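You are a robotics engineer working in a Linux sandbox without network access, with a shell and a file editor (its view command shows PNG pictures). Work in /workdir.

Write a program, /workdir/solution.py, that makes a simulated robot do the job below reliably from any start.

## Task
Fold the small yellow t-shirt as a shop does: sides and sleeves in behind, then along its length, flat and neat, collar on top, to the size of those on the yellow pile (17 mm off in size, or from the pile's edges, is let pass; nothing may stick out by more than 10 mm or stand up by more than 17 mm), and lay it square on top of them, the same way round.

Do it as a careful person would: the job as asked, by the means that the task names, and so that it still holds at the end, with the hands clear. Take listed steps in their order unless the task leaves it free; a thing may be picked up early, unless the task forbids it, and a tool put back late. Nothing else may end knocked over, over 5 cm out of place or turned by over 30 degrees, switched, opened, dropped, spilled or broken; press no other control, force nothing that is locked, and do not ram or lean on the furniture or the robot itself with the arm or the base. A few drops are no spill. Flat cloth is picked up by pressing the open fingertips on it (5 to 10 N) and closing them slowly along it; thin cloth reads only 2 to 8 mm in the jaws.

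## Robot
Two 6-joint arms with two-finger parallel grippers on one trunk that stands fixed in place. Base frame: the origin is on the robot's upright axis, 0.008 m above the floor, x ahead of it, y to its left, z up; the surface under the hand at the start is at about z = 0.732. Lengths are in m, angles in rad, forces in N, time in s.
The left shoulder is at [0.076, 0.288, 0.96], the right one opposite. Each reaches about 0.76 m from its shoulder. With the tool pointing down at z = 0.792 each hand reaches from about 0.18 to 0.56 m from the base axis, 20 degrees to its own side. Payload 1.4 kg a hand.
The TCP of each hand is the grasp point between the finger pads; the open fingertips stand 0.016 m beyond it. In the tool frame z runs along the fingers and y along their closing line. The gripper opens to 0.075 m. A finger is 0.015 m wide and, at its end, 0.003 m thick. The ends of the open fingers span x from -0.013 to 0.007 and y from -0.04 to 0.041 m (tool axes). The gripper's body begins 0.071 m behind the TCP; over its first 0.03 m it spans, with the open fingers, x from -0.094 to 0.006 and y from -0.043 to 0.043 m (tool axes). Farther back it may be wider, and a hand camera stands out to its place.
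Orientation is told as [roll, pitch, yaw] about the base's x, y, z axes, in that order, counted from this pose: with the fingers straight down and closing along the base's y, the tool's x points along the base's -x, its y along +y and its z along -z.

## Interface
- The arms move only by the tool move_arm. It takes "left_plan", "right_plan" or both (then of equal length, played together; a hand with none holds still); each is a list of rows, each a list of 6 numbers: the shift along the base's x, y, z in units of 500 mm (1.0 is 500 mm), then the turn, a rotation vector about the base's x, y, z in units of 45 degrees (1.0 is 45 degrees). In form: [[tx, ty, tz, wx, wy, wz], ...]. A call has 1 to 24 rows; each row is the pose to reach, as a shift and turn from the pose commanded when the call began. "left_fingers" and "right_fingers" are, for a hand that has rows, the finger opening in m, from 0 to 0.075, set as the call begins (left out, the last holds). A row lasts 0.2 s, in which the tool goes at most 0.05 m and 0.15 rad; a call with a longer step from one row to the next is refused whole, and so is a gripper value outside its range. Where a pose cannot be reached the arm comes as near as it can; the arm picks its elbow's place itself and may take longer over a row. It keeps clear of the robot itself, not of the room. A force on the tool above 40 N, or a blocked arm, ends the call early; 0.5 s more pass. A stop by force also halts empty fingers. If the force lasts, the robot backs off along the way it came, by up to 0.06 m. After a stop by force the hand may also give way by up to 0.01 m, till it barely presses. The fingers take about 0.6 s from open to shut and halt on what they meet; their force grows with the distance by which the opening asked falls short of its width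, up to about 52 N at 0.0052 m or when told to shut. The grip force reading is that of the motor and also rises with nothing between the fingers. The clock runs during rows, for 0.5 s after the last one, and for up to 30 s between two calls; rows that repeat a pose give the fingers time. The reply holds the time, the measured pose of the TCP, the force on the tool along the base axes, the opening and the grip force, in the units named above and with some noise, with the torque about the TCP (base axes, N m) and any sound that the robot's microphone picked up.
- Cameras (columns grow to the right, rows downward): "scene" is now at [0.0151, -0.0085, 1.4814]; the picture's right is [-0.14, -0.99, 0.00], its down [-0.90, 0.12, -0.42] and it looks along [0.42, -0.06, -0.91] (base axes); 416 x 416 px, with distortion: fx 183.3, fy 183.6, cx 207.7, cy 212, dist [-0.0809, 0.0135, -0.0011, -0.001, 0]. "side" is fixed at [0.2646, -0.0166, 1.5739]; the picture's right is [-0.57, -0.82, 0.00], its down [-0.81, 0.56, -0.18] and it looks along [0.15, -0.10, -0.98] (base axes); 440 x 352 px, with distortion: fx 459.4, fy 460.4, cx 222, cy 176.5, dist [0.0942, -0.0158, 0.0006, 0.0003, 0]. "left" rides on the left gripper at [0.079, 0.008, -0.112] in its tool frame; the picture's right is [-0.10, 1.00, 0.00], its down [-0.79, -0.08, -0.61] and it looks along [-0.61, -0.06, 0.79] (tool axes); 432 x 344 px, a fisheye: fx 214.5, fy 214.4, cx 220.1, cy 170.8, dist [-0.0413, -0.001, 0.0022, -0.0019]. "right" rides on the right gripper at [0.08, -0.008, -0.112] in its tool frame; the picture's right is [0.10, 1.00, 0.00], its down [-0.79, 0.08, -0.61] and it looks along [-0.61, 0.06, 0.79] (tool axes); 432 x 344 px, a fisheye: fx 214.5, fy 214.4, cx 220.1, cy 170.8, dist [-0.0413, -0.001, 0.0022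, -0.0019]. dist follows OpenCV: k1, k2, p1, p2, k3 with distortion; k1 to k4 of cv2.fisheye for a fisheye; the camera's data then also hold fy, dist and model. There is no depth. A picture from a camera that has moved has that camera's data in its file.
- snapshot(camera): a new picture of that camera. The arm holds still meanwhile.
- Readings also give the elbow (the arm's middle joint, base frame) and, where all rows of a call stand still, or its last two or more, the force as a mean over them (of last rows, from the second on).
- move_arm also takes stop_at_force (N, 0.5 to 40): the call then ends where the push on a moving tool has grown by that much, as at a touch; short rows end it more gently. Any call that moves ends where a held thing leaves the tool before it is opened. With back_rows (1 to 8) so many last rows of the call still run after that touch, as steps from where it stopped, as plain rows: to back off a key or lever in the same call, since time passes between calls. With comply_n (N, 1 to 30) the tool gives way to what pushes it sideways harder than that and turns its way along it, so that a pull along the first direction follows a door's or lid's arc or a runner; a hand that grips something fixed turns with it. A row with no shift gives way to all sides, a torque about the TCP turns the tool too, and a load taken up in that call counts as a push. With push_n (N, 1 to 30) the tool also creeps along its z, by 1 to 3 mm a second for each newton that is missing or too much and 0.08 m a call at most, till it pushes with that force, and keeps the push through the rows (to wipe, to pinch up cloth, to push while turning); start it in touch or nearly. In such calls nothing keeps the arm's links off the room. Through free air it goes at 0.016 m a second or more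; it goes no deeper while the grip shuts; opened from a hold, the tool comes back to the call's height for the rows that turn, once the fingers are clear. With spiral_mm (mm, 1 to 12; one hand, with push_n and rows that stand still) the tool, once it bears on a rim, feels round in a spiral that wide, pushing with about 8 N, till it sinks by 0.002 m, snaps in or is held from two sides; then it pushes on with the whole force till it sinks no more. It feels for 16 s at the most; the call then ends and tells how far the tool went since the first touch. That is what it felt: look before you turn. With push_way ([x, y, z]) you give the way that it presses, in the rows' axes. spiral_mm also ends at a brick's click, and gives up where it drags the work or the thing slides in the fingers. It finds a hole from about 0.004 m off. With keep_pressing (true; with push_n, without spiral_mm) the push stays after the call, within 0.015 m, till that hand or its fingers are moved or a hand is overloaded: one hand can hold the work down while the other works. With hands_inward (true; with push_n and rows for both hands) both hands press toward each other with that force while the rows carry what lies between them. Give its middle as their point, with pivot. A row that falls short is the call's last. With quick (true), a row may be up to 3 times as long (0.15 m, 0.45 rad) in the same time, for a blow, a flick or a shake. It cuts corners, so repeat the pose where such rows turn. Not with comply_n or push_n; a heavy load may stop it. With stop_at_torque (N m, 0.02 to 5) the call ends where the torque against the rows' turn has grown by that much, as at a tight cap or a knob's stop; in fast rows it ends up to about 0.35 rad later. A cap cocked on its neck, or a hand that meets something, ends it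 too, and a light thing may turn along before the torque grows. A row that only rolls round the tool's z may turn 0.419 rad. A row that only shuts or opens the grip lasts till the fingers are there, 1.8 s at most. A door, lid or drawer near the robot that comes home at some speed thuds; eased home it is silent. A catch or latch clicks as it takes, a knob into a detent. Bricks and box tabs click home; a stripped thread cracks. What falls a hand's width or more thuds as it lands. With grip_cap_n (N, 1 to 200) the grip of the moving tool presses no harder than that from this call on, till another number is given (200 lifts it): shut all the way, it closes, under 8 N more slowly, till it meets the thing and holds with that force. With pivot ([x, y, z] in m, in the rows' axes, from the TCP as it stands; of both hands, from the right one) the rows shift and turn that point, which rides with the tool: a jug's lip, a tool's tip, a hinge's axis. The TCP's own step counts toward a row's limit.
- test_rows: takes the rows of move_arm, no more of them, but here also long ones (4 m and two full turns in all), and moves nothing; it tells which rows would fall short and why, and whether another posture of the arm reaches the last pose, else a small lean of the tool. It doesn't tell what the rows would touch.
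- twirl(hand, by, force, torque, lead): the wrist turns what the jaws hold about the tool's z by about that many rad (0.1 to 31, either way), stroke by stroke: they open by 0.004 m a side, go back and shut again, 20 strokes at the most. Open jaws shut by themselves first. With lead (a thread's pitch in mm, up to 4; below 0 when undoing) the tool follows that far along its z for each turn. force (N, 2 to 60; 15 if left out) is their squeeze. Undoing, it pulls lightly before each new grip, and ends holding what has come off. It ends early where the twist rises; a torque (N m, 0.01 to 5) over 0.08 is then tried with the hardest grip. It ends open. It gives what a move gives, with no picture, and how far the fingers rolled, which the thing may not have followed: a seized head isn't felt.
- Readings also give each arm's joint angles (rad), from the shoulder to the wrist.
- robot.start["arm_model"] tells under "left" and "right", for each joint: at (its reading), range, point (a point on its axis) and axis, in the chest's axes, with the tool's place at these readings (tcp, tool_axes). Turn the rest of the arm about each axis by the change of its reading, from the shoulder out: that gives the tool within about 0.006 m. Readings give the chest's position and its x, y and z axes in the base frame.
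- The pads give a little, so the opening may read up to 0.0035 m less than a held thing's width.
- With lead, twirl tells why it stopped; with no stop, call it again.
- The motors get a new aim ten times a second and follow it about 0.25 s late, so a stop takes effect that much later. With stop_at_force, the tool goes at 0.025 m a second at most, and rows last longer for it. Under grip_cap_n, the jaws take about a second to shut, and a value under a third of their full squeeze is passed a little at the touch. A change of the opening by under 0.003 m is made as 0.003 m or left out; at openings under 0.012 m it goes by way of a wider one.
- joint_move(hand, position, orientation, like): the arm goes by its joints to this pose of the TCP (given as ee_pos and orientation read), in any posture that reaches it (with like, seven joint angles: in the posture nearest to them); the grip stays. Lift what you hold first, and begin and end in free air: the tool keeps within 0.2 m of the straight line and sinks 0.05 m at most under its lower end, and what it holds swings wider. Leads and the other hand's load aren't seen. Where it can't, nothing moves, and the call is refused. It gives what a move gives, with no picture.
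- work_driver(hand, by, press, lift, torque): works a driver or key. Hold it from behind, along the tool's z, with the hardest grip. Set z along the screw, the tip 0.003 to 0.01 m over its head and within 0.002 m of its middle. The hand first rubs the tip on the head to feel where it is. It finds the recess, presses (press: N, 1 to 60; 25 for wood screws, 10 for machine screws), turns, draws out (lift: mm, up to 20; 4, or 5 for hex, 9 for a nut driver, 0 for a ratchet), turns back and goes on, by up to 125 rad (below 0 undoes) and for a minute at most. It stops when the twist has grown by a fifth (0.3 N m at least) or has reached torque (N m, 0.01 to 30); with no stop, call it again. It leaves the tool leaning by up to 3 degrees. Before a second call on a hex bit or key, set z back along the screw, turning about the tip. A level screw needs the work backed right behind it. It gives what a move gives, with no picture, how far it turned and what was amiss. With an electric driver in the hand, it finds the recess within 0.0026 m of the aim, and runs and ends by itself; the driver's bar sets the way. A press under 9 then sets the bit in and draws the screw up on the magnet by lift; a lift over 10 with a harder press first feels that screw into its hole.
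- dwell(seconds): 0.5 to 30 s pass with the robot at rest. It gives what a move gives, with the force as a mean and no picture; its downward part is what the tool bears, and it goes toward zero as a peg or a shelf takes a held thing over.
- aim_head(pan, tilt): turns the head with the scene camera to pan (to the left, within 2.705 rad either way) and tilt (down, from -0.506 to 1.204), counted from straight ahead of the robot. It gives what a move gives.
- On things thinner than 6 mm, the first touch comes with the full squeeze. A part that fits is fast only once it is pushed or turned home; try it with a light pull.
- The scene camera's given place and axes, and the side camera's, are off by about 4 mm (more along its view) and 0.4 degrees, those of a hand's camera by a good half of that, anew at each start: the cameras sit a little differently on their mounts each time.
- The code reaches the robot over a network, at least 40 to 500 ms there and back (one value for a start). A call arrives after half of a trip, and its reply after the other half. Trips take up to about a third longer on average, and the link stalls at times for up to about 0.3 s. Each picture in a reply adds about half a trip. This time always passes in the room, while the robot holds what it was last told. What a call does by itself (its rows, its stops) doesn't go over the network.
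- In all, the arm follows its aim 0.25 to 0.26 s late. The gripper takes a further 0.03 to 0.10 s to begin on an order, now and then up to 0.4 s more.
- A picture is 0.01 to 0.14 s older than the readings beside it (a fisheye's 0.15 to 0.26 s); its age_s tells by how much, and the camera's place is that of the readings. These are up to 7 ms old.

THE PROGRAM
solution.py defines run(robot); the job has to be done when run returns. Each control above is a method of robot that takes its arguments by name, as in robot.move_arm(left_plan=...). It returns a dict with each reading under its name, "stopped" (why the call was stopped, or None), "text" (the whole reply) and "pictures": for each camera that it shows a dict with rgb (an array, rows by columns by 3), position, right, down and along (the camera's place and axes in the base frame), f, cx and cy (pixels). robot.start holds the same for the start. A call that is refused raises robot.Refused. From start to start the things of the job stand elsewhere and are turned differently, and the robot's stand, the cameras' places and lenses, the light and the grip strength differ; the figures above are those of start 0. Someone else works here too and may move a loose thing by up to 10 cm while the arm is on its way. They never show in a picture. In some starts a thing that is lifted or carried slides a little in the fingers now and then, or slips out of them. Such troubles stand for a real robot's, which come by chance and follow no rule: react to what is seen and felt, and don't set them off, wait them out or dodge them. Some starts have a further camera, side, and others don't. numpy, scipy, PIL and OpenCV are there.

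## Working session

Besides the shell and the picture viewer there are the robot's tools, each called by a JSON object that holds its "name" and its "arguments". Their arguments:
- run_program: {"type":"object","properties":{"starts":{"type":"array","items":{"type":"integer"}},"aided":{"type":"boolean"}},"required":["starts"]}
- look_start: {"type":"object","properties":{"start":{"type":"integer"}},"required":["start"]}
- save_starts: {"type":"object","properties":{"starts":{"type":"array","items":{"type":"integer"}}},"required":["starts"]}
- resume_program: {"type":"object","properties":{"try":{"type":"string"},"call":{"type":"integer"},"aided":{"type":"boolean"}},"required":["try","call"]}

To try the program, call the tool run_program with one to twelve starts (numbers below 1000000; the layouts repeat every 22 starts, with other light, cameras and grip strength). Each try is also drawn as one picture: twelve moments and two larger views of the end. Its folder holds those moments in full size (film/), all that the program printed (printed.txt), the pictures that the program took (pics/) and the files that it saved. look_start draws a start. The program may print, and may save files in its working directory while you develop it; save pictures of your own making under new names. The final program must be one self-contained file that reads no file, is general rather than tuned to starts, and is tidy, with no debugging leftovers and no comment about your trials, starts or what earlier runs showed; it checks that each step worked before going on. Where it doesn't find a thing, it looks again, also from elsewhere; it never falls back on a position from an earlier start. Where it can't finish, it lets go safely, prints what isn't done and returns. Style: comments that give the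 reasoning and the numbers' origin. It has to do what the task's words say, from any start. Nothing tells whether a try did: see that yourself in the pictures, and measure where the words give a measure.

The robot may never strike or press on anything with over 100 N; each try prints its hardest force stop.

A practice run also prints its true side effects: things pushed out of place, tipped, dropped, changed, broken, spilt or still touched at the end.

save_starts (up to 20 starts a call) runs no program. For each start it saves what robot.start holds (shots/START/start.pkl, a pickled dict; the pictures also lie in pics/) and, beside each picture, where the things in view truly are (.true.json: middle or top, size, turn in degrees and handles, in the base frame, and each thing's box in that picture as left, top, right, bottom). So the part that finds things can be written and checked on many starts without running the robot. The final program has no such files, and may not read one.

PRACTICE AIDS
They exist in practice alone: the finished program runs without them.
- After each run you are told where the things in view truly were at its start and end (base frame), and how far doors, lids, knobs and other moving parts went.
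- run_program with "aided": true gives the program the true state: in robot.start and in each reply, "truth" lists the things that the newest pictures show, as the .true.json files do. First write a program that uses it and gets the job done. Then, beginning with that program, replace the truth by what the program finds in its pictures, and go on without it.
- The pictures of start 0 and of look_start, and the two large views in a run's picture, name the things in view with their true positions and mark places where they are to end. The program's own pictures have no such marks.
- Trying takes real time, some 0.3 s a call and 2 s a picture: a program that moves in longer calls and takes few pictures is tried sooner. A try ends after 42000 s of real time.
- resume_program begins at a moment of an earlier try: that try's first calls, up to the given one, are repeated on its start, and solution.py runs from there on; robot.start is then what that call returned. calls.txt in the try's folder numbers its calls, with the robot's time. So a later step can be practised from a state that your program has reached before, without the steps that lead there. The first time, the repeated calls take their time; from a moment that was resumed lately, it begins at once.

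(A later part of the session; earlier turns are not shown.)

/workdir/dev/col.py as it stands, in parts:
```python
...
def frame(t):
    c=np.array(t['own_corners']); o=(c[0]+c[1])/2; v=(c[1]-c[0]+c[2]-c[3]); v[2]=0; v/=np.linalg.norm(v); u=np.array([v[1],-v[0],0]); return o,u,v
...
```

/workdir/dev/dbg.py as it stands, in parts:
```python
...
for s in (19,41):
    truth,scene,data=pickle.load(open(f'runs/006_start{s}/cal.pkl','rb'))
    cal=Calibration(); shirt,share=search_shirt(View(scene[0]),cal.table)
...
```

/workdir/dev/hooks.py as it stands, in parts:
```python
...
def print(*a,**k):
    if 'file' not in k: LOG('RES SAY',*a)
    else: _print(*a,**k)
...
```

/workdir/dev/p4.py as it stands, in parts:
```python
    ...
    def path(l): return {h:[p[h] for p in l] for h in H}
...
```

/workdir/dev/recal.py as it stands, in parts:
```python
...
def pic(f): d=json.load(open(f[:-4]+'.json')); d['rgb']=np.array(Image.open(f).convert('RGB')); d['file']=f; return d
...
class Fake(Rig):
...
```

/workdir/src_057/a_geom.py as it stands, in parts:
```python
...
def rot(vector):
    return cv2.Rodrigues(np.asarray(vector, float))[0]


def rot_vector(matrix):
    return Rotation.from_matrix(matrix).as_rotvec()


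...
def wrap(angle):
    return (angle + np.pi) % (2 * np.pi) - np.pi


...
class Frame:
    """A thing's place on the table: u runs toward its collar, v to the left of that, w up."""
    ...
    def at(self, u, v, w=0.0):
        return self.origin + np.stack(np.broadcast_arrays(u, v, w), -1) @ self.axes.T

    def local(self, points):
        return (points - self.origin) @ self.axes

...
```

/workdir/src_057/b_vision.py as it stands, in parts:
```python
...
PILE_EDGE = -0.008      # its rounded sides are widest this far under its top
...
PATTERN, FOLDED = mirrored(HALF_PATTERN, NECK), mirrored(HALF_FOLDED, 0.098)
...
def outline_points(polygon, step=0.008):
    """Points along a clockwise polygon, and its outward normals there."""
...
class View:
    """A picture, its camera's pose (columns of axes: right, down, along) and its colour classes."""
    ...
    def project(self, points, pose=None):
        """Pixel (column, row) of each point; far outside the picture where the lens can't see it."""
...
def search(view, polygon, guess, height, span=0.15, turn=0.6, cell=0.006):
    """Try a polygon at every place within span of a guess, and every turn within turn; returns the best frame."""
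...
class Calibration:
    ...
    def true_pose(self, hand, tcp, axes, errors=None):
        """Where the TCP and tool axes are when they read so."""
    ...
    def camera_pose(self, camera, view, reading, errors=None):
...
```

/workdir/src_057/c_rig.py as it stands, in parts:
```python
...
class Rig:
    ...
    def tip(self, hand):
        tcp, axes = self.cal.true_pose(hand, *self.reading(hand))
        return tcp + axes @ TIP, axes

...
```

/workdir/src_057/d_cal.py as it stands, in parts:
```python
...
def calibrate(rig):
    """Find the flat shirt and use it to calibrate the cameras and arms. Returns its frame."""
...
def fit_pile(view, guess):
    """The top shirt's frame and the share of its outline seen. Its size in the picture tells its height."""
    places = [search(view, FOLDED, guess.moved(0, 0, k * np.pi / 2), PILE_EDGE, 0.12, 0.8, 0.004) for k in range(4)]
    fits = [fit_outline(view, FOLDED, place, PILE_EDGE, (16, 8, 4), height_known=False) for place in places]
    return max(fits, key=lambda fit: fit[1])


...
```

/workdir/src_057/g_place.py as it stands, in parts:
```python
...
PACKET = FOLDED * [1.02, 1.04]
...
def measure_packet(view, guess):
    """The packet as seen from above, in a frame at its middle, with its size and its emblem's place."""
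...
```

View /workdir/runs/057_start2210/film.png

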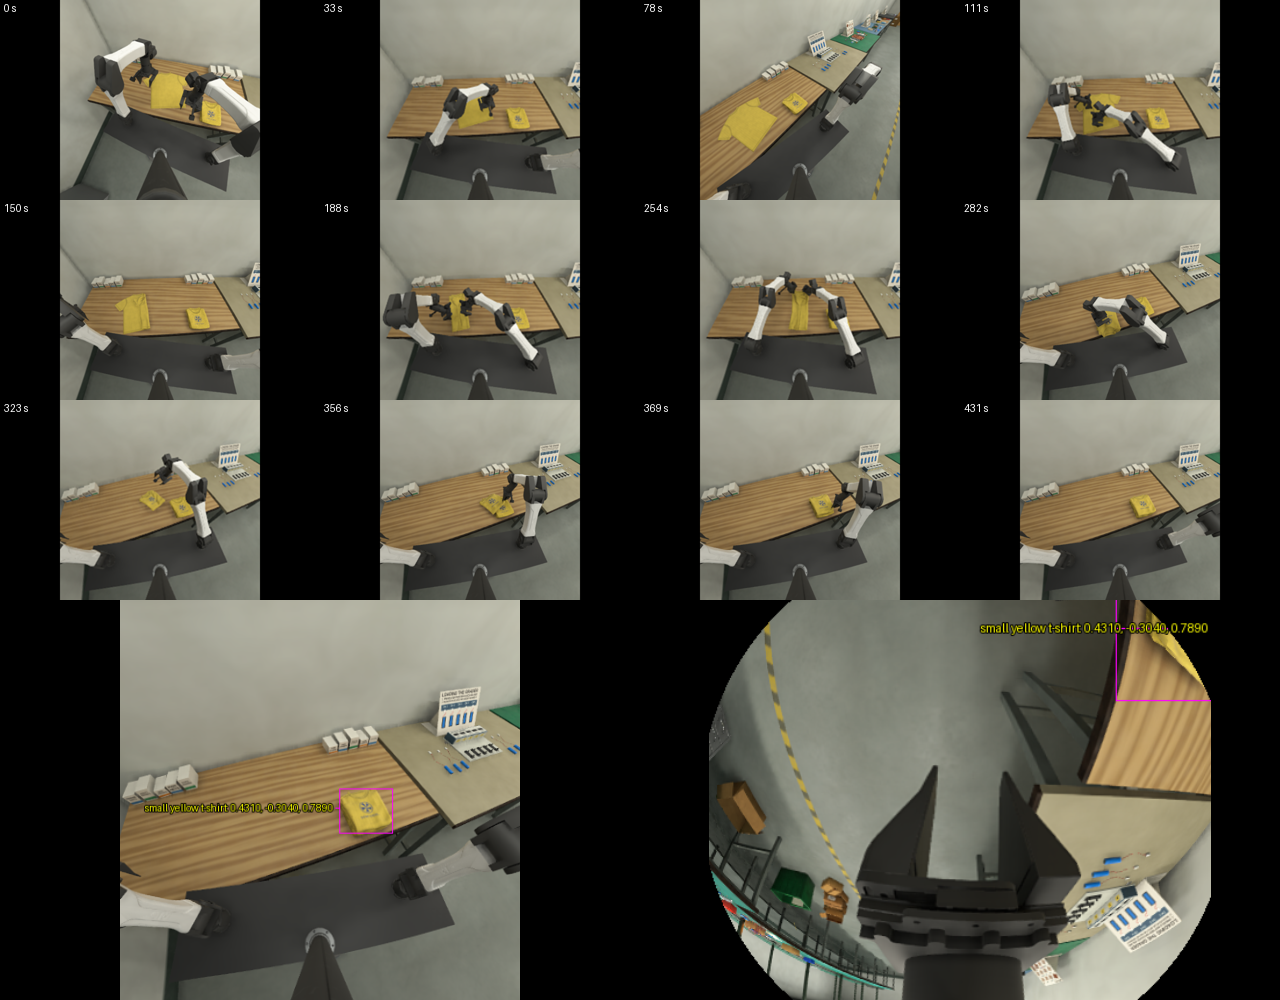

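View /tmp/a.png

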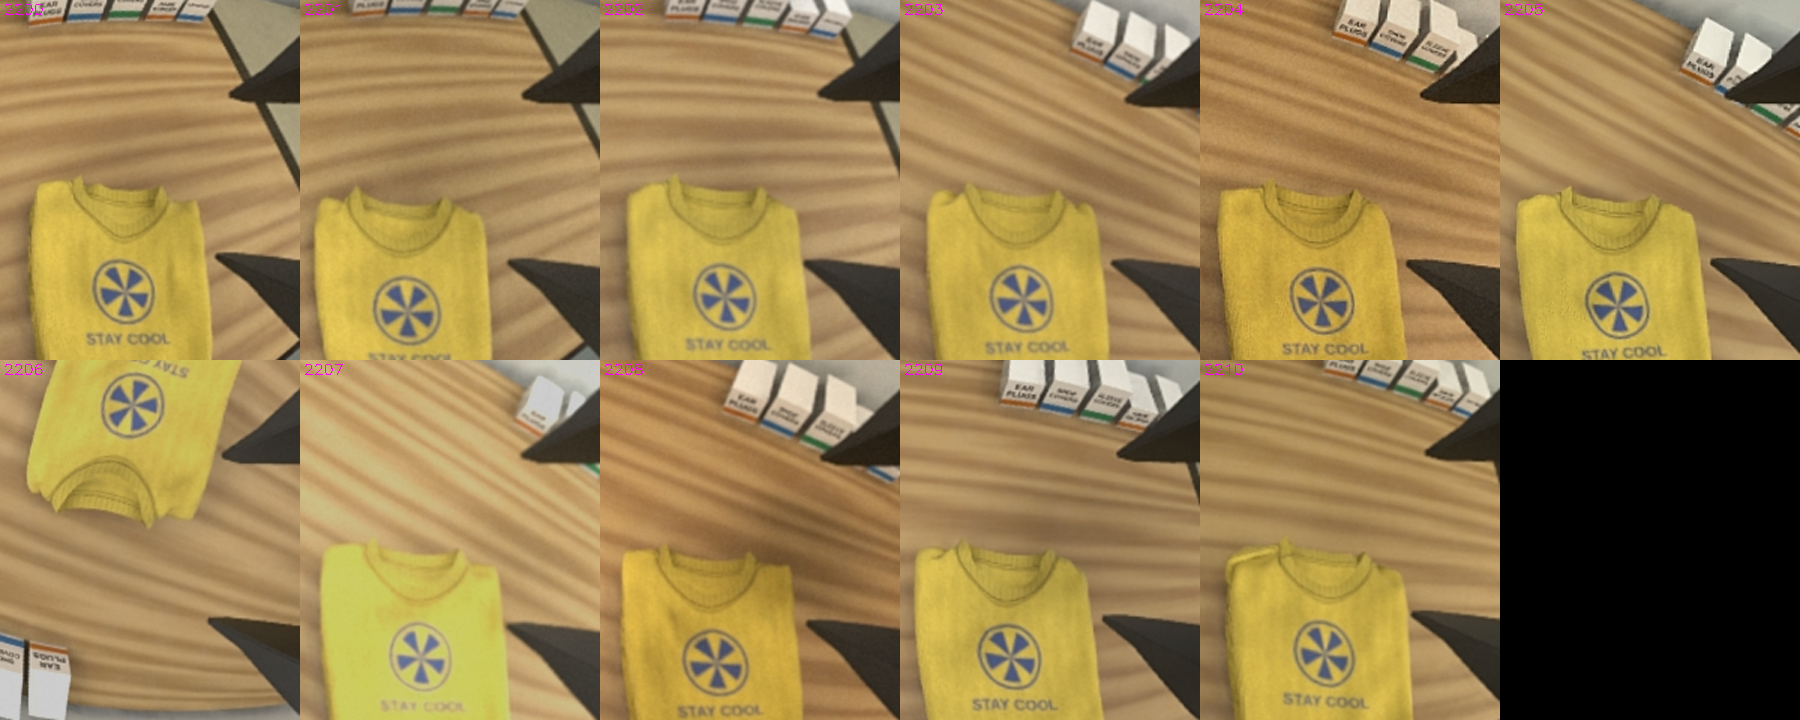

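```bash
cd /workdir && cat dev/land.py dev/ld.py dev/v.py dev/mk.sh dev/zoom.py; ls dev
```

```text
"""truth before and after the drag, in the frame of the pile's true top shirt: fold corners' u (left,right), v of corners (fold-left, collar-left | fold-right, collar-right)"""
exec(open('/workdir/dev/ld.py').read())
import re
r=os.environ.get('RUN') or sorted(os.listdir('/workdir/runs'))[-1][:3]
def tr(f): return pickle.load(open(f,'rb'))['truth'] or []
def top(T):
    p=sorted([t for t in T if t['name'].startswith('folded')],key=lambda t:-t['centre'][2])
    return Frame(p[0]['centre'][0],p[0]['centre'][1],p[0]['foot_top_z'][1],wrap(np.radians(p[0]['yaw']+90))) if p else None
def show(T,P,z0):
    t=[t for t in T if 'own_corners' in t][0]; c=P.local(np.array(t['corners']))*1e3; m=c.mean(0)
    c=np.array([c[np.argmax((c-m)[:,:2]@d)] for d in([-1,1],[-1,-1],[1,-1],[1,1])])
    a=np.degrees(np.arctan2(c[1,0]-c[0,0],c[0,1]-c[1,1]))
    return 'fold u %4.0f %4.0f (%4.1f°) L %3.0f %3.0f R %4.0f %4.0f neck %3.0f %3.0f hem %3.0f %3.0f top %2.0f'%(c[0,0],c[1,0],a,c[0,1],c[3,1],c[1,1],c[2,1],*P.local(np.array(t['neck']))[:2]*1e3,*P.local(np.array(t['own_corners'][:2]))[:,0]*1e3,(t['top_z']-z0)*1e3)
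for d in sorted(glob.glob(f'/workdir/runs/{r}_start*'),key=lambda s:int(s.split('start')[1])):
    a=sorted(glob.glob(d+'/v*t_packet.pkl')); b=sorted(glob.glob(d+'/v*_laid.pkl')); s=d.split('start')[1]
    if not b or not a: print(s,'-'); continue
    P0,P=top(tr(a[-1])) or top(tr(b[-1])),top(tr(b[-1]))
    if P is None: P=P0
    g=(re.findall(r'drag .* gap=(\S+)',open(d+'/log.txt').read()) or '-')[0]
    if len(sys.argv)>1: print('%4s'%s,show(tr(a[-1]),P0,P0.origin[2]-0.044))
    print('%4s'%s,show(tr(b[-1]),P,P.origin[2]),'gap',g,'pile',(P0.local(P.origin)[:2]*1e3).round().astype(int),round(np.degrees(P.yaw-P0.yaw)))
import sys,pickle,os,glob
from PIL import Image,ImageDraw
for f in sorted(glob.glob('/workdir/src/[a-y]_*.py')): exec(open(f).read())
np.set_printoptions(suppress=True,linewidth=200)
def ld(pat,k=-1):
    d=pickle.load(open(sorted(glob.glob('/workdir/runs/'+pat))[k],'rb')); v=View(d['pic']); v.pose=d['pose']; return v,Frame(*d['frame']),d
VAR={}
#!/bin/bash
cd /workdir; cat src/[a-y]_*.py dev/hooks.py "$@" > solution.py; python3 -c "import solution"
"""zoom.py files: top views, contrast enhanced, 10 mm ticks"""
exec(open('/workdir/dev/ld.py').read())
ims=[]; q=float(os.environ.get('Q',0.0008)); n=int(os.environ.get('N',6))
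for f in sys.argv[1:]:
    v,F,d=ld(f.split('runs/')[-1]); P=F.moved(0.22,0); g=0.135-np.arange(int(0.27/q))*q; h=0.12-np.arange(int(0.24/q))*q
    uv=v.project(P.at(g[:,None],h,0.018)).astype(np.float32); a=cv2.remap(d['pic']['rgb'],uv[...,0],uv[...,1],2).astype(np.float32); a*=190/np.percentile(a[...,0],80)
    y=a.mean(2); a=(a+3*(cv2.GaussianBlur(y,(0,0),1)-cv2.GaussianBlur(y,(0,0),6))[...,None]).clip(0,255).astype(np.uint8)
    for x in np.arange(-0.11,0.111,0.01): cv2.line(a,(int((0.12-x)/q),len(g)-5),(int((0.12-x)/q),len(g)),(0,0,255))
    for su in(-1,1):
        for sv in(-1,1): x,y=int((0.12-sv*0.0945)/q),int((0.135-su*0.1145)/q); cv2.polylines(a,[np.array([[x+12*sv,y],[x,y],[x,y+12*su]])],False,(0,0,255))
    cv2.putText(a,f.split('runs/')[-1].replace('_start',':').split('/')[0]+' '+f.split('_')[-1][:-4],(3,12),0,0.4,(255,0,255)); ims.append(a)
ims+=[ims[0]*0]*(-len(ims)%n)
Image.fromarray(np.vstack([np.hstack(ims[k:k+n]) for k in range(0,len(ims),n)])).save('/tmp/a.png')
base.py
bias.py
calan.py
calan2.py
calan3.py
caltest.py
cam.py
ce.py
col.py
colfit.py
crop.py
dbg.py
dr.py
e1.py
e2.py
e3.py
e4.py
e5.py
e6.py
e7.py
e8.py
edge.py
env.py
fan.py
feas.py
feas2.py
fin.py
final.sh
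flat.py
fo.py
g.sh
hooks.py
inj.py
kin.py
kin0.py
land.py
last.sh
lay.py
ld.py
low.py
mk.sh
mont.py
p1.py
p2.py
p3.py
p4.py
pat.py
pf.py
pf2.py
plate.py
pm.py
prof.py
psize.py
rdrag.py
recal.py
s1.py
s2.py
s3.py
s4.py
s5.py
seq.py
snag.py
stack.sh
sub.py
sum.sh
t1.py
t2.py
t3.py
tips.py
tmpl.py
top.py
tops.sh
trk.py
trk2.py
trk3.py
v.py
vw.py
wide.py
x0.py
x1.py
x2.py
x3.py
x4.py
yaw.py
zoom.py
```

```bash
cd /workdir && sed -n 150,210p runs/057_start2210/calls.txt | cut -c1-200; cat runs/057_start2210/pics/171_right.json; cat dev/recal.py | head -40; cat dev/hooks.py
```

```text
150 323.5 s move_arm
151 324.8 s move_arm
152 325.2 s snapshot
153 331.2 s move_arm
154 332.6 s move_arm
155 333.1 s snapshot
156 338.8 s move_arm
157 339.3 s snapshot
158 341.4 s move_arm
159 343.2 s move_arm
160 349.6 s move_arm
161 351.4 s move_arm
162 355.3 s move_arm
163 355.8 s snapshot
164 356.4 s snapshot
165 358.4 s move_arm
166 358.8 s snapshot
167 359.5 s snapshot
168 361.2 s move_arm
169 361.7 s snapshot
170 362.4 s snapshot
171 364.4 s move_arm
172 364.9 s snapshot
173 365.6 s snapshot
174 368.0 s move_arm
175 368.5 s snapshot
176 369.1 s snapshot
177 370.7 s move_arm
178 371.1 s snapshot
179 371.8 s snapshot
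180 373.3 s move_arm
181 375.4 s move_arm
182 377.1 s move_arm
183 378.9 s move_arm
184 381.6 s move_arm
185 385.1 s move_arm
186 386.8 s move_arm
187 388.6 s move_arm
188 390.8 s move_arm
189 392.4 s move_arm
190 394.1 s move_arm
191 395.8 s move_arm
192 397.8 s move_arm
193 400.0 s move_arm
194 401.8 s move_arm
195 403.7 s move_arm
196 405.9 s move_arm
197 407.4 s move_arm
198 409.1 s move_arm
199 410.9 s move_arm
200 413.0 s move_arm
201 417.2 s move_arm
202 421.0 s move_arm
203 421.4 s snapshot
204 425.4 s move_arm
205 427.1 s move_arm
206 428.9 s move_arm
207 430.4 s move_arm
{"position": [0.4166, -0.2396, 1.1041], "right": [0.8869, 0.2855, 0.3633], "down": [0.0294, -0.8196, 0.5721], "along": [0.4611, -0.4968, -0.7353], "f": 214.5, "cx": 220.1, "cy": 170.8, "fy": 214.4, "dist": [-0.0413, -0.001, 0.0022, -0.0019], "model": "fisheye", "age_s": 0.199}"""recal.py RUN START : replay the calibration on a try's saved pictures"""
exec(open('/workdir/dev/ld.py').read())
import json
def NOTE(*a): print(*a)
def pic(f): d=json.load(open(f[:-4]+'.json')); d['rgb']=np.array(Image.open(f).convert('RGB')); d['file']=f; return d
S0=pickle.load(open('/workdir/shots/0/start.pkl','rb')); MOUNT={}
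for h in HANDS:
    A=Rotation.from_euler('xyz',S0[h+'_orientation']).as_matrix()@DOWN; p,R=View(S0['pictures'][h]).told; MOUNT[h]=(A.T@(p-S0[h+'_ee_pos']),A.T@R)
class Fake(Rig):
    def __init__(s,d):
        s.files=[f for f in sorted(glob.glob(d+'/pics/*.png')) if '/000_' not in f]; s.cal=Calibration(); s.pile=None; s.rd={}; s.views=[]
    def face(s,p): pass
    def travel(s,*a,**k): pass
    def park(s,*a): pass
    def reading(s,h): return s.rd[h]
    def look(s,camera='scene'):
        while camera not in s.files[0]: s.files.pop(0)
        v=View(pic(s.files.pop(0))); s.views.append(v)
        if camera in HANDS: A=rot(rot_vector(v.told[1]@MOUNT[camera][1].T)); s.rd[camera]=(v.told[0]-A@MOUNT[camera][0],A)
        v.pose=s.cal.camera_pose(camera,v,s.rd.get(camera)); return v
if __name__=='__main__':
    rig=Fake(f'/workdir/runs/{sys.argv[1]}_start{sys.argv[2]}')
    m,so,di=Calibration.match,Calibration.solve,disturbed
    def match(v,s): r=m(v,s); print(os.path.basename(v.lens['file'])[:5],r and len(r[0]),end=' '); return r
    def solve(s,*a): r=so(s,*a); print('misfit %.2f'%r[1]); return r
    def disturbed(*a): print('disturbed',di(*a)); raise KeyError
    Calibration.match,Calibration.solve=staticmethod(match),solve
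    try: calibrate(rig)
    except (KeyError,Trouble): pass

# ---- development hooks ----
import os, time, pickle
START=int(os.getcwd().split('start')[-1].split('_')[0]) if 'start' in os.getcwd() else -1
T0=time.time()
def LOG(*a):
    with open('log.txt','a') as f: print(*a,file=f)
np.set_printoptions(suppress=True,linewidth=200)
CTX={'frame':None,'tag':'','n':0,'calls':0}
_play=Rig.play
def play(s,paths,fingers=None,**o):
    r=_play(s,paths,fingers,**o)
    F=CTX['frame']
    ex={k:v for k,v in s.reply.items() if isinstance(v,str) and k not in('text','stopped','stops so far')}
    if ex: LOG('   EXTRA',ex)
    if F is not None:
        for h in paths:
            p,R=s.reading(h)
            LOG(f"{CTX['tag']:8s} t={s.reply['t']:.1f} rt={time.time()-T0:.0f} {h[0]} tip={(F.local(s.tip(h)[0])*1e3).round(1)} lag={((p-s.asked[h][0])*1e3).round(1)} {np.degrees(rot_vector(R@s.asked[h][1].T)).round(1)} F={s.reply[h+'_ft_force']} gap={s.gap(h)*1e3:.1f} gf={s.reply[h+'_finger_force']} m={inverse(h,p,R)[1].min():.2f} {r or ''}")
    return r
Rig.play=play
def look(s,camera='scene'):
    r=s.robot.snapshot(camera=camera); view=View(r['pictures'][camera])
    view.pose=s.cal.camera_pose(camera,view,s.reading(camera) if camera in HANDS else None) if camera!='side' else view.told
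    F=CTX['frame']; CTX['truth']=[t for t in r.get('truth') or [] if 'own_corners' in t]
    if F is not None:
        CTX['n']+=1
        pickle.dump(dict(pic=r['pictures'][camera],pose=view.pose,frame=(*F.origin,F.yaw),truth=r.get('truth'),tips={h:s.tip(h) for h in HANDS}),open(f"v{CTX['n']:02d}_{camera}_{CTX['tag']}.pkl",'wb'))
        if r.get('truth') and camera=='scene':
            for t in r['truth']:
                if 'own_corners' in t: LOG('   truth',(F.local(np.array(t['own_corners']+[t['neck']]))*1e3).round().astype(int).tolist(),'top',round((t['top_z']-F.origin[2])*1e3))
    return view
Rig.look=look
def tag(t): CTX['tag']=t
def save_state(rig,name,**kw):
    os.makedirs('/workdir/state',exist_ok=True)
    pickle.dump(dict(errors=rig.cal.errors,table=rig.cal.table,asked=rig.asked,t=rig.reply['t'],**kw),open(name+'.state','wb')); LOG('STATE',name,rig.reply['t'])
_calibrate=calibrate
def calibrate(rig):
    fn=f'/workdir/state/cal_{START}.pkl'; CTX['rig']=rig
    if os.path.exists(fn):
        d=pickle.load(open(fn,'rb')); rig.cal.errors,rig.cal.table=d['errors'],d['table']; F=Frame(*d['F']); rig.face(F.at(0.23,0)+[0,-0.1,0])
    else:
        F=_calibrate(rig); LOG('cal',F.origin,F.yaw,rig.reply['t'],time.time()-T0)
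        pickle.dump(dict(errors=rig.cal.errors,table=rig.cal.table,F=(*F.origin,F.yaw)),open(fn,'wb'))
    TAG('pile',F)
    return F
import glob,traceback
def fmt(x):
    if isinstance(x,np.ndarray): return '['+' '.join(str(int(round(v))) if np.isfinite(v) else 'nan' for v in x.ravel())+']'
    if isinstance(x,(float,np.floating)): return '%.1f'%x if abs(x)<30 else '%.0f'%x
    return str(x)
def NOTE(*a): LOG('RES',*map(fmt,a))
def TAG(t,F=None):
    CTX['tag']=t
    if F is not None: CTX['frame']=F
_print=print
def print(*a,**k):
    if 'file' not in k: LOG('RES SAY',*a)
    else: _print(*a,**k)
def saved_frame(run,pat,k=-1): return Frame(*pickle.load(open(sorted(glob.glob(f'/workdir/runs/{run}_start{START}/v*{pat}.pkl'))[k],'rb'))['frame'])
def resume(robot):
    rig=Rig(robot); d=pickle.load(open(f'/workdir/state/cal_{START}.pkl','rb')); rig.cal.errors,rig.cal.table=d['errors'],d['table']; return rig
main=run
def TRACE(): return traceback.format_exc().splitlines()[-1][:150]+' | '+' '.join(l.split(',')[-1].strip()[3:]+':'+l.split(',')[1][6:] for l in traceback.format_exc().splitlines() if l.startswith('  File'))
def after(rig): TAG('laid'); rig.look()
def run(robot):
    globals().update(globals().get('VAR',{}).get(START,{}))
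    try: main(robot); after(CTX['rig'])
    except Exception as e: LOG('RES FAIL CRASH',TRACE())
def HEM(F): return F.local(np.array(CTX['truth'][0]['own_corners'][:2]))[:,0]*1e3 if CTX['truth'] else ''
def CORN(F): return F.local(np.array(CTX['truth'][0]['corners']))*1e3 if CTX['truth'] else ''
def TOP(rig): return ([(t['top_z']-rig.pile.origin[2])*1e3 for t in rig.robot.snapshot(camera='right').get('truth') or [] if 'own_corners' in t]+[''])[0]
```

```bash
cd /workdir && cat > dev/clean.py <<'EOF'
"""clean.py RUN: replay the calibration of a clean try, then show pile / packet / end from above"""
import sys
ARGS=sys.argv[1:]
__name__='x'
exec(open('/workdir/dev/recal.py').read())
from multiprocessing import Pool
def view_of(rig,f):
    v=View(pic(f)); cam='right' if 'right' in os.path.basename(f) else 'left'
    A=rot(rot_vector(v.told[1]@MOUNT[cam][1].T)); rd=(v.told[0]-A@MOUNT[cam][0],A)
    v.pose=rig.cal.camera_pose(cam,v,rd); v.warmth[:]=1; v.tip=rig.cal.true_pose(cam,*rd)[0]; return v
def top(v,P,h,label):
    q=0.0008; g=0.14-np.arange(int(0.28/q))*q; hh=0.12-np.arange(int(0.24/q))*q
    uv=v.project(P.at(g[:,None],hh,h)).astype(np.float32); a=cv2.remap(v.lens['rgb'],uv[...,0],uv[...,1],2).astype(np.float32); a*=190/np.percentile(a[...,0],80)
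    y=a.mean(2); a=(a+3*(cv2.GaussianBlur(y,(0,0),1)-cv2.GaussianBlur(y,(0,0),6))[...,None]).clip(0,255).astype(np.uint8)
    for u,w in outline_points(FOLDED,0.008)[0]: cv2.circle(a,(int((0.12-w)/q),int((0.14-u)/q)),1,(0,0,255),-1)
    cv2.putText(a,label,(3,12),0,0.45,(255,0,255)); return a
def one(d):
    s=d.split('start')[1]; rig=Fake(d); c=d+'/cal.pkl'
    if os.path.exists(c): rig.cal.errors,rig.cal.table=pickle.load(open(c,'rb'))
    else:
        calibrate(rig); pickle.dump((rig.cal.errors,rig.cal.table),open(c,'wb'))
    fs=[f for f in sorted(glob.glob(d+'/pics/*.png')) if ('right' in os.path.basename(f) or 'left' in os.path.basename(f)) and int(os.path.basename(f)[:3])>54]
    vs=[v for v in (view_of(rig,f) for f in fs) if v.tip[2]-rig.cal.table>0.15]
    def guess(v):
        p,A=v.pose; return p
    # pile pictures: the first, and the third from last
    def pile_of(v):
        best=(None,0)
        g=Frame(*v.tip[:2],rig.cal.table+0.04,-1.5)
        g=search(v,FOLDED,g,PILE_EDGE,0.25,np.pi/2,0.008)
        return fit_pile(v,g)
    P,sh=pile_of(vs[-3])
    try: K=measure_packet(vs[-1],P)
    except Trouble as e: return s+' '+str(e),[top(vs[-1],P,0.018,s)]*2
    L=P.local(K.frame.origin)*1e3
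    g=search(vs[-2],PACKET,Frame(*vs[-2].tip[:2],rig.cal.table,P.yaw+0.5),0.012,0.25,0.8,0.008)
    K0=measure_packet(vs[-2],g)
    cs=np.array([[1,1],[1,-1],[-1,-1],[-1,1]])/2
    off=(P.local(K.frame.at(*(cs*K.size).T))[:,:2]-cs*np.ptp(FOLDED,axis=0))*1e3
    txt='%s pile %s %.1f | du %3.0f dv %3.0f yaw %4.1f | size %3.0f x %3.0f/%3.0f (before %3.0f x %3.0f/%3.0f slant %.2f emb %s) emb %s off %.0f'%(s,(P.origin*1e3).round().astype(int),np.degrees(P.yaw)-90,L[0],L[1],np.degrees(wrap(K.frame.yaw-P.yaw)),K.length*1e3,*K.widths*1e3,K0.length*1e3,*K0.widths*1e3,wrap(K0.frame.yaw-P.yaw),(K0.emblem*1e3).round().astype(int),(K.emblem*1e3).round().astype(int),abs(off).max())
    return txt,[top(vs[-2],K0.frame,0.018,s+' before'),top(vs[-1],P,0.018,s)]
ds=sorted(glob.glob(f'/workdir/runs/{ARGS[0]}_start*'),key=lambda s:int(s.split('start')[1]))
R=[one(d) for d in ds]
for t,_ in R: print(t)
for k,n in ((0,'b'),(1,'a')):
    ims=[r[1][k] for r in R]; ims+=[ims[0]*0]*(-len(ims)%6)
    Image.fromarray(np.vstack([np.hstack(ims[k:k+6]) for k in range(0,len(ims),6)])).save(f'/tmp/{n}.png')
EOF
time python3 dev/clean.py 057
```

```text
packet 218.00127432439302 [183.20546413 193.47768238] [ 4.8194403  -7.67270948] -1.7112510551839015 em [-5.79383528 -0.60253538]
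packet 223.64977284815586 [172.65281764 192.83733536] [-4.35646938  0.94229979] 4.011756215548534 em [-3.83889041  1.97766381]
packet 215.39658833912233 [165.18013378 188.9581035 ] [-5.92670825  5.48838477] -1.7825989156789033 em [-10.13836022  -1.11257808]
packet 218.52689332598757 [167.40836113 187.85851514] [-5.74983867  4.18373929] 0.1987541466135428 em [-4.52693797  3.68499309]
packet 228.3761788351806 [176.07339842 189.58444054] [ 1.03342696 -4.50359768] -1.1293503649352215 em [-4.98399038 -3.98599638]
packet 231.1529513958143 [172.2444722  192.36228952] [ 0.41938555 -1.20198821] -2.235868054962489 em [-4.87595951 -3.12005429]
packet 217.4376513427719 [177.77296821 191.7595893 ] [ 1.45101166 -4.95323091] -1.1865431628455672 em [-6.85364442 -1.50401415]
packet 222.968033043177 [173.09056919 187.01943916] [2.66498964 0.28905974] -1.0306220716572134 em [-6.36900804  1.06934712]
packet 225.52557070711694 [175.14074479 189.45224074] [-0.17478229 -3.2055691 ] 1.0977505143799808 em [-4.87300794 -7.36405236]
packet 227.07522417027664 [169.65833144 193.2268876 ] [1.28075063 1.28137257] -2.418959296299286 em [-3.36862237 -2.65827354]
packet 215.14449331799665 [181.12063921 199.25262318] [-0.30188387 -4.10530231] 1.5463891525583349 em [-8.46898245 -0.50998639]
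packet 217.2672333560339 [179.49498731 186.60038007] [1.55468249 2.44316926] 1.8526961335094931 em [-7.36235751  2.66683819]
packet 220.54519900976393 [178.10025065 196.97513745] [-5.15323072  0.2625978 ] -0.6482429973161303 em [-7.94929224 -5.83014417]
packet 221.88114043490353 [189.15765113 195.41902664] [-0.46325015  1.45829986] 2.5139734920252 em [-3.48415311  1.43767583]
packet 217.75161099801133 [179.89969472 195.25038617] [ 2.14991275 -7.35052234] -1.6232581740643361 em [-4.51671183 -2.54950837]
packet 222.60948627980721 [172.55315022 191.1736823 ] [-1.30910144  4.8143191 ] -0.7434684365099377 em [-2.84774326 -0.43262449]
packet 218.96824025135848 [178.09551039 190.22909697] [ 3.52370806 -5.96466656] -1.63169536177892 em [-8.67558587 -1.96269986]
packet 222.8371767866524 [169.45017943 186.22894348] [-7.08881331  3.3123571 ] -3.0519952940090134 em [-6.26583086  2.16961372]
packet 213.39157313389518 [180.42038953 192.02530307] [ 2.74898598 -0.17242786] 1.0054257155037791 em [-7.36454447 -0.05230018]
packet 217.4023661487885 [180.24690819 189.94565929] [-0.22219096  5.27521657] 0.28214217579994844 em [-3.33641177  3.31231904]
packet 221.31571093074592 [183.52345509 202.23130501] [ 7.7689454  -8.96726632] -2.1578381691360904 em [-4.56561885 -1.74142042]
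packet 228.87112971680952 [173.4458717  192.93400409] [-1.30909857  6.525688  ] 3.3225436251675395 em [-2.65482904  2.88241428]
2200 pile [ 351 -512  780] -116.5 | du   5 dv  -8 yaw -1.7 | size 218 x 183/193 (before 224 x 173/193 slant 0.39 emb [-4  2]) emb [-6 -1] off 15
2201 pile [ 502 -230  773] -100.8 | du  -6 dv   5 yaw -1.8 | size 215 x 165/189 (before 219 x 167/188 slant 0.44 emb [-5  4]) emb [-10  -1] off 11
2202 pile [ 417 -426  774] -98.4 | du   1 dv  -5 yaw -1.1 | size 228 x 176/190 (before 231 x 172/192 slant 0.46 emb [-5 -3]) emb [-5 -4] off 8
2203 pile [ 375 -422  785] -80.7 | du   1 dv  -5 yaw -1.2 | size 217 x 178/192 (before 223 x 173/187 slant 0.48 emb [-6  1]) emb [-7 -2] off 9
2204 pile [ 369 -491  783] -86.7 | du  -0 dv  -3 yaw  1.1 | size 226 x 175/189 (before 227 x 170/193 slant 0.40 emb [-3 -3]) emb [-5 -7] off 6
2205 pile [ 436 -506  767] -73.9 | du  -0 dv  -4 yaw  1.5 | size 215 x 181/199 (before 217 x 179/187 slant 0.47 emb [-7  3]) emb [-8 -1] off 12
2206 pile [ 575 -309  789] -69.4 | du  -5 dv   0 yaw -0.6 | size 221 x 178/197 (before 222 x 189/195 slant 0.42 emb [-3  1]) emb [-8 -6] off 7
2207 pile [ 432 -327  781] -54.5 | du   2 dv  -7 yaw -1.6 | size 218 x 180/195 (before 223 x 173/191 slant 0.49 emb [-3  0]) emb [-5 -3] off 14
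2208 pile [ 347 -421  769] -85.4 | du   4 dv  -6 yaw -1.6 | size 219 x 178/190 (before 223 x 169/186 slant 0.45 emb [-6  2]) emb [-9 -2] off 11
2209 pile [ 390 -401  784] -98.1 | du   3 dv  -0 yaw  1.0 | size 213 x 180/192 (before 217 x 180/190 slant 0.44 emb [-3  3]) emb [-7  0] off 7
2210 pile [ 433 -294  773] -80.5 | du   8 dv  -9 yaw -2.2 | size 221 x 184/202 (before 229 x 173/193 slant 0.50 emb [-3  3]) emb [-5 -2] off 19
real	0m24.998s
user	0m32.230s
sys	0m0.389s
```

View /tmp/a.png

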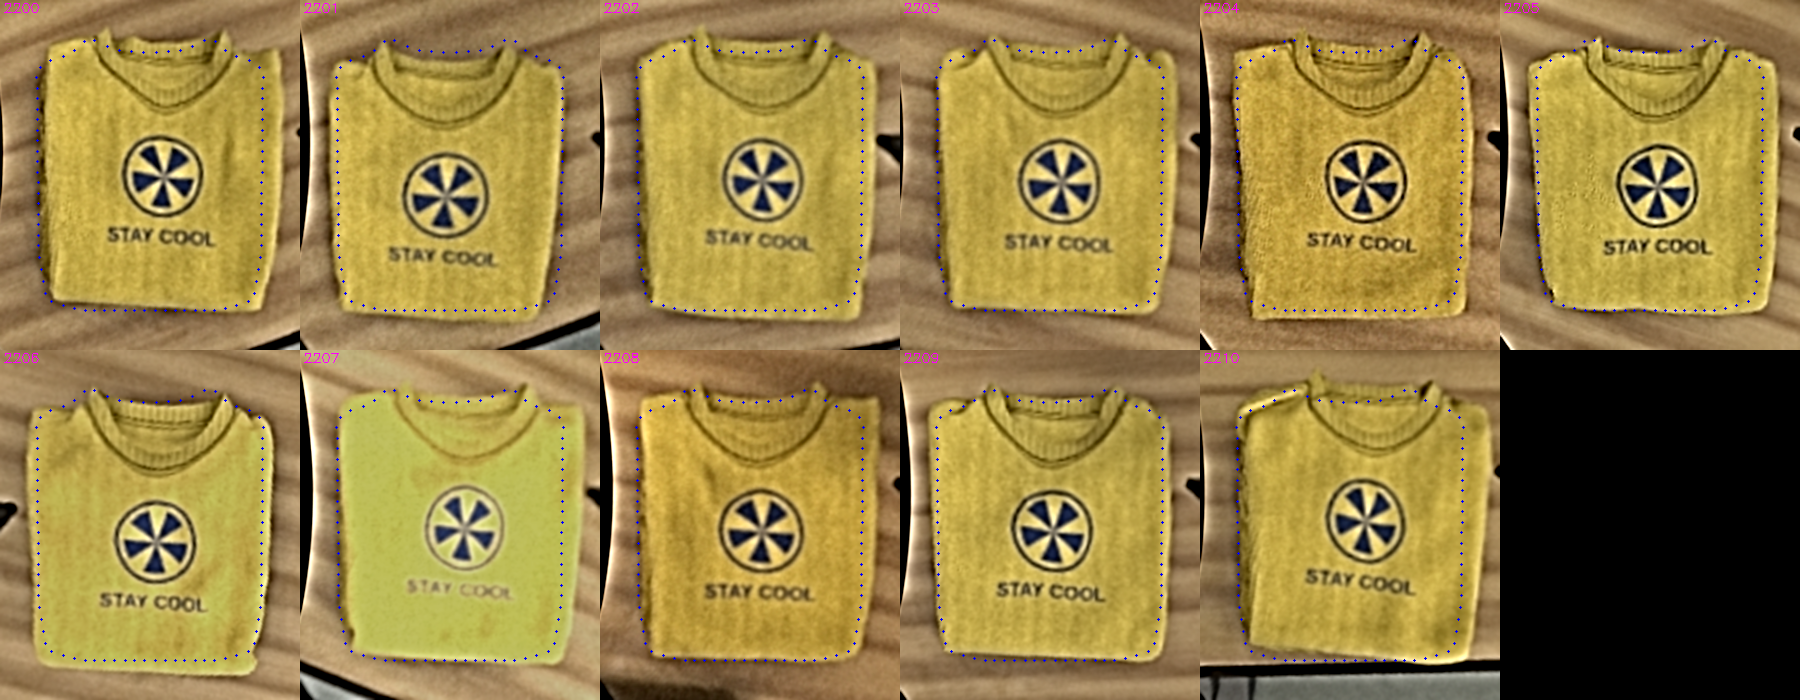

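```bash
cd /workdir && diff src_055/g_place.py src/g_place.py; diff src_050/g_place.py src_055/g_place.py | head -60; grep -n NOTE src/g_place.py; for r in 050 055; do for d in runs/${r}_start*; do echo $d; grep -E 'RES (draw|drag|steer|packet|at )' $d/log.txt | cut -c1-160; done; done | head -250
```

```text
17c17
< SIDESLIP = 0.01         # climbing the pile, it slips toward that corner by about so much
---
> SIDESLIP = 0.005        # climbing the pile, it slips toward that corner by about so much
27c27
< CREEP = np.array([0.007, 0.003])
---
> CREEP = np.array([0.0085, 0.0015])
16c16,20
< SLANT = 0.44
---
> SLANT = 0.4
> SIDESLIP = 0.01         # climbing the pile, it slips toward that corner by about so much
> # Cloth pulled round the pile's edge grips it like a rope on a capstan. So the fingers start high, and come down
> # by this slope to the packet's own thickness over the pile.
> DRAW_SLOPE, DRAW_HEIGHT = 0.3, 0.02
61c65
<     """The packet as seen from above, in a frame at its middle, with its length and its emblem's place."""
---
>     """The packet as seen from above, in a frame at its middle, with its size and its emblem's place."""
72a77
>     packet.size = np.array([packet.length, packet.widths.mean()])
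134a140,141
>             if abs(packet.size - np.ptp(PACKET, axis=0)).max() > TOLERANCE + 0.005:     # measured to about 5 mm
>                 raise Trouble("the folded shirt has not come out at the pile's size")
167,168c174,175
<         start, turn = hitch, np.arctan2(axle[1], axle[0])
<         hitch = home + DRAWBAR * drawbar(0.0) + (0.115 - DRAWBAR) * drawbar(turn)
---
>         start, turn = hitch, np.arctan2(axle[1] - SIDESLIP, axle[0])
>         hitch = home + [DRAWBAR, SIDESLIP] + (0.115 - DRAWBAR) * drawbar(turn)
170c177
<                 for share, height in ((0.1, 0.024), (0.3, 0.04), (0.8, 0.04), (1.0, 0.02))]
---
>                 for share, height in ((0.1, 0.024), (0.3, 0.044), (0.8, 0.055), (1.0, DRAW_HEIGHT + 0.1 * DRAW_SLOPE))]
172c179
<         path = [corner_pose(rig, place(hitch, turn), 0.02)]
---
>         path = [corner_pose(rig, place(hitch, turn), DRAW_HEIGHT)]
190c197,198
<         path = [corner_pose(rig, place(spot, turn), 0.02) for spot in (swung, hitch)]
---
>         height = DRAW_HEIGHT + DRAW_SLOPE * max(along - step, 0.0)
>         path = [corner_pose(rig, place(spot, turn), height) for spot in (swung, hitch)]
210c218,219
<                 release(rig, lambda way, up: corner_pose(rig, corner.moved(*(-way * INWARD)), 0.02 + up), 0.03, 0.03)
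---
>                 release(rig, lambda way, up: corner_pose(rig, corner.moved(*(-way * INWARD)), DRAW_HEIGHT + up),
>                         way=0.03, opening=0.03)
231c240
<     for spot in ((-0.08, -0.04), (0.067, -0.04), (0.067, 0.04), (-0.08, 0.04)):
---
>     for spot in ((-0.083, -0.04), (-0.083, 0.04), (0.067, 0.04), (0.067, -0.04)):
245c254
<     size, wanted = np.array([packet.length, packet.widths.mean()]), np.ptp(FOLDED, axis=0)
---
>     size, wanted = packet.size, np.ptp(FOLDED, axis=0)
60:    NOTE("tri", len(rows) // 3, np.linalg.norm(rows @ point - sums) * 1e3, (point[2] - guess.origin[2]) * 1e3)
78:    NOTE("packet", packet.length * 1e3, packet.widths * 1e3, guess.local(packet.frame.origin)[:2] * 1e3, np.degrees(wrap(packet.frame.yaw - guess.yaw)), "em", packet.emblem * 1e3)
84:    NOTE("located", share * 100, guess.local(frame.origin)[:2] * 1e3, np.degrees(wrap(frame.yaw - guess.yaw)))
133:        NOTE("goal", np.degrees(goal.yaw - rig.pile.yaw), goal.local(frame.origin)[:2] * 1e3, np.degrees(wrap(frame.yaw - goal.yaw)), pile_distance(rig, frame, PACKET) * 1e3)
189:        NOTE("at", np.array([along, aside]) * 1e3, np.degrees(askew))
239:    NOTE("top", TOP(rig))
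246:        NOTE("top", TOP(rig))
285:        NOTE("FAIL", TRACE())
runs/050_start22
RES packet 219 [170 196] [-1 3] -1.7 em [-9 4]
RES at [104 31] 18.1
RES at [79 12] 16.5
RES at [49 3] 9.8
RES at [21 0] 3.3
RES at [11 -2] -0.6
RES at [0 0] 0.4
RES packet 215 [170 189] [3 -1] 0.9 em [-12 -1]
runs/050_start23
RES packet 224 [174 191] [-1 2] -0.9 em [1 2]
RES at [84 83] 33
RES at [59 68] 47
RES at [42 46] 46
RES at [25 21] 44
RES at [16 5] 24.4
RES at [-7 6] 1.2
RES packet 223 [174 184] [1 -3] -0.9 em [-5 -1]
runs/050_start24
RES packet 233 [175 193] [10 3] -1.4 em [-1 1]
RES at [100 35] 18.6
RES at [75 21] 21.5
RES at [50 6] 18.0
RES at [20 -4] 6.6
RES at [-2 -7] -0.5
RES packet 226 [179 190] [3 -6] -1.2 em [-1 -4]
runs/050_start25
RES packet 221 [171 189] [1 6] -1.2 em [-4 3]
RES at [105 34] 19.7
RES at [82 14] 17.7
RES at [54 0] 10.0
RES at [24 -2] 0.0
RES at [12 -2] -2.9
RES at [0 2] 1.2
RES packet 218 [177 190] [3 -4] -0.1 em [-6 0]
runs/050_start27
RES packet 219 [177 193] [0 6] -2.6 em [-7 -1]
RES at [101 39] 21.3
RES at [78 16] 21.0
RES at [51 5] 13.2
RES at [21 4] 7.3
RES at [12 5] 6.1
RES at [-1 8] 0.6
RES packet 215 [175 188] [-1 0] 0.5 em [-10 -4]
runs/050_start29
RES packet 222 [175 188] [2 4] -0.6 em [-3 -1]
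RES at [109 28] 18.2
RES at [85 8] 13.4
RES at [55 -3] 4.4
RES at [24 1] -3.7
RES at [12 5] 2.0
RES at [1 2] -0.8
RES packet 216 [176 193] [-1 -2] 0.0 em [-4 -3]
runs/050_start31
RES packet 220 [184 197] [1 1] -0.7 em [-3 0]
RES at [103 25] 17.0
RES at [82 0] 11.2
RES at [51 -7] -1.4
RES at [22 -1] -8.7
RES at [13 2] -1.3
RES at [0 0] -0.6
RES packet 218 [187 198] [1 -2] 0.4 em [-7 -3]
runs/050_start32
RES packet 233 [169 199] [5 4] 0.6 em [-5 -2]
RES at [105 14] 13.2
RES at [79 -5] 5.0
RES at [48 -3] -4.6
RES at [19 0] -3.5
RES at [1 -1] -0.2
RES packet 224 [171 203] [3 -5] -1.6 em [-8 -4]
runs/050_start33
RES packet 229 [168 194] [1 4] -2.6 em [-4 4]
RES at [105 35] 19.4
RES at [84 15] 18.2
RES at [56 2] 10.4
RES at [26 -5] 1.5
RES at [11 -8] -7.9
RES at [1 -1] 1.5
RES at [0 -3] -0.5
RES packet 221 [177 190] [0 -4] -1.2 em [-4 -1]
runs/050_start34
RES packet 225 [168 184] [3 5] -1.1 em [-6 3]
RES at [108 22] 16.3
RES at [82 1] 9.2
RES at [53 -8] -1.4
RES at [23 -1] -9.9
RES at [12 4] -0.7
RES at [2 4] -0.0
RES packet 218 [170 188] [1 0] 0.1 em [-7 0]
runs/050_start36
RES packet 223 [174 186] [3 6] -0.6 em [-2 -1]
RES at [102 48] 22.7
RES at [82 22] 25.0
RES at [58 3] 15.4
RES at [26 4] 4.8
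RES at [12 8] 6.4
RES at [-2 9] 0.5
RES packet 221 [173 188] [-2 1] 2.4 em [-6 -4]
runs/050_start37
RES packet 225 [174 200] [-1 4] 0.4 em [-2 1]
RES at [105 31] 18.3
RES at [80 10] 15.7
RES at [50 0] 7.1
RES at [22 -3] -0.6
RES at [11 -2] -3.3
RES at [0 2] 0.9
RES packet 219 [171 198] [3 -5] -1.3 em [-7 0]
runs/055_start26
RES packet 227 [183 188] [3 6] -0.9 em [-1 -2]
RES at [103 46] 17.7
RES at [80 32] 27.1
RES at [58 15] 25.3
RES at [32 -1] 17.5
RES at [9 -9] -3.1
RES at [3 -5] 0.9
RES packet 223 [188 195] [7 -8] 0.3 em [-2 -3]
runs/055_start28
RES packet 221 [186 202] [5 -2] -3.3 em [-5 7]
RES at [97 53] 17.6
RES at [78 30] 29.8
RES at [60 6] 22.4
RES at [33 7] 9.2
RES at [12 9] 11.1
RES at [0 8] 0.0
RES packet 221 [175 200] [-1 -2] -4.0 em [-9 2]
runs/055_start283
RES packet 226 [170 190] [-3 5] -1.0 em [1 -1]
RES at [102 53] 20.5
RES at [87 30] 28.6
RES at [57 17] 22.3
RES at [32 5] 21.5
RES at [9 -2] 6.6
RES at [0 -5] -0.7
RES packet 223 [174 191] [6 -5] -1.8 em [-4 -3]
runs/055_start30
RES packet 227 [173 190] [2 7] -0.1 em [-4 -2]
RES at [100 25] 13.3
RES at [77 12] 15.0
RES at [50 0] 9.1
RES at [19 3] 1.1
RES at [0 0] -0.6
RES packet 219 [176 188] [-1 5] 2.4 em [-6 -7]
runs/055_start35
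RES packet 216 [171 198] [0 7] 0.1 em [-8 4]
RES at [100 60] 23.3
RES at [70 54] 39
RES at [45 39] 47
RES at [28 15] 41
RES at [21 1] 16.9
RES at [11 -7] -0.4
RES at [4 -3] 0.9
RES at [-1 -2] 0.2
RES packet 216 [175 192] [2 -1] 2.2 em [-10 -1]
runs/055_start38
RES packet 223 [175 183] [3 3] 0.9 em [-6 1]
RES at [97 47] 19.2
RES at [76 31] 29.2
RES at [54 10] 24.7
RES at [29 -1] 12.5
RES at [12 -2] -1.7
RES at [1 0] 0.7
RES packet 222 [176 184] [4 2] 3.3 em [-9 -4]
runs/055_start39
RES packet 220 [177 190] [14 11] 0.7 em [-3 -4]
RES at [91 55] 20.8
RES at [71 29] 33
RES at [50 9] 25.8
RES at [27 -2] 11.1
RES at [13 -2] -3.1
RES at [1 -1] 0.5
RES packet 219 [174 190] [8 0] 0.5 em [-8 -7]
runs/055_start40
RES packet 213 [172 191] [-1 4] -1.6 em [-8 4]
RES at [99 34] 15.9
RES at [77 10] 18.1
RES at [50 -2] 7.0
RES at [24 2] -2.0
RES at [12 4] 3.8
RES at [0 0] -1.1
RES packet 213 [178 190] [1 -1] 1.8 em [-10 1]
runs/055_start42
RES packet 220 [175 194] [1 6] 0.4 em [-7 4]
RES at [102 44] 18.1
RES at [80 28] 25.6
RES at [55 17] 23.1
RES at [32 3] 20.7
RES at [12 -6] 1.7
RES at [0 -6] 0.1
RES packet 216 [179 193] [5 -6] -0.7 em [-9 0]
runs/055_start43
RES packet 225 [172 188] [4 5] -0.1 em [-9 0]
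RES at [99 24] 12.7
RES at [77 1] 11.8
RES at [46 -2] 0.2
RES at [20 0] -3.0
RES at [0 0] 0.0
RES packet 218 [171 195] [2 -2] -0.6 em [-9 -2]
runs/055_start45
RES packet 224 [166 189] [0 1] -0.5 em [1 4]
RES at [87 76] 27.1
RES at [67 59] 46
RES at [48 40] 46
RES at [31 18] 43
RES at [14 3] 21.2
RES at [-4 4] 1.2
RES packet 226 [168 195] [5 -2] -0.5 em [-7 -2]
runs/055_start59
RES packet 225 [174 198] [2 1] -2.4 em [-10 0]
RES at [99 52] 19.8
RES at [76 35] 31
RES at [54 17] 28.5
RES at [29 3] 20.9
RES at [12 -5] 1.9
RES at [2 -5] -0.0
RES packet 219 [174 195] [4 -4] 0.5 em [-11 -4]
```

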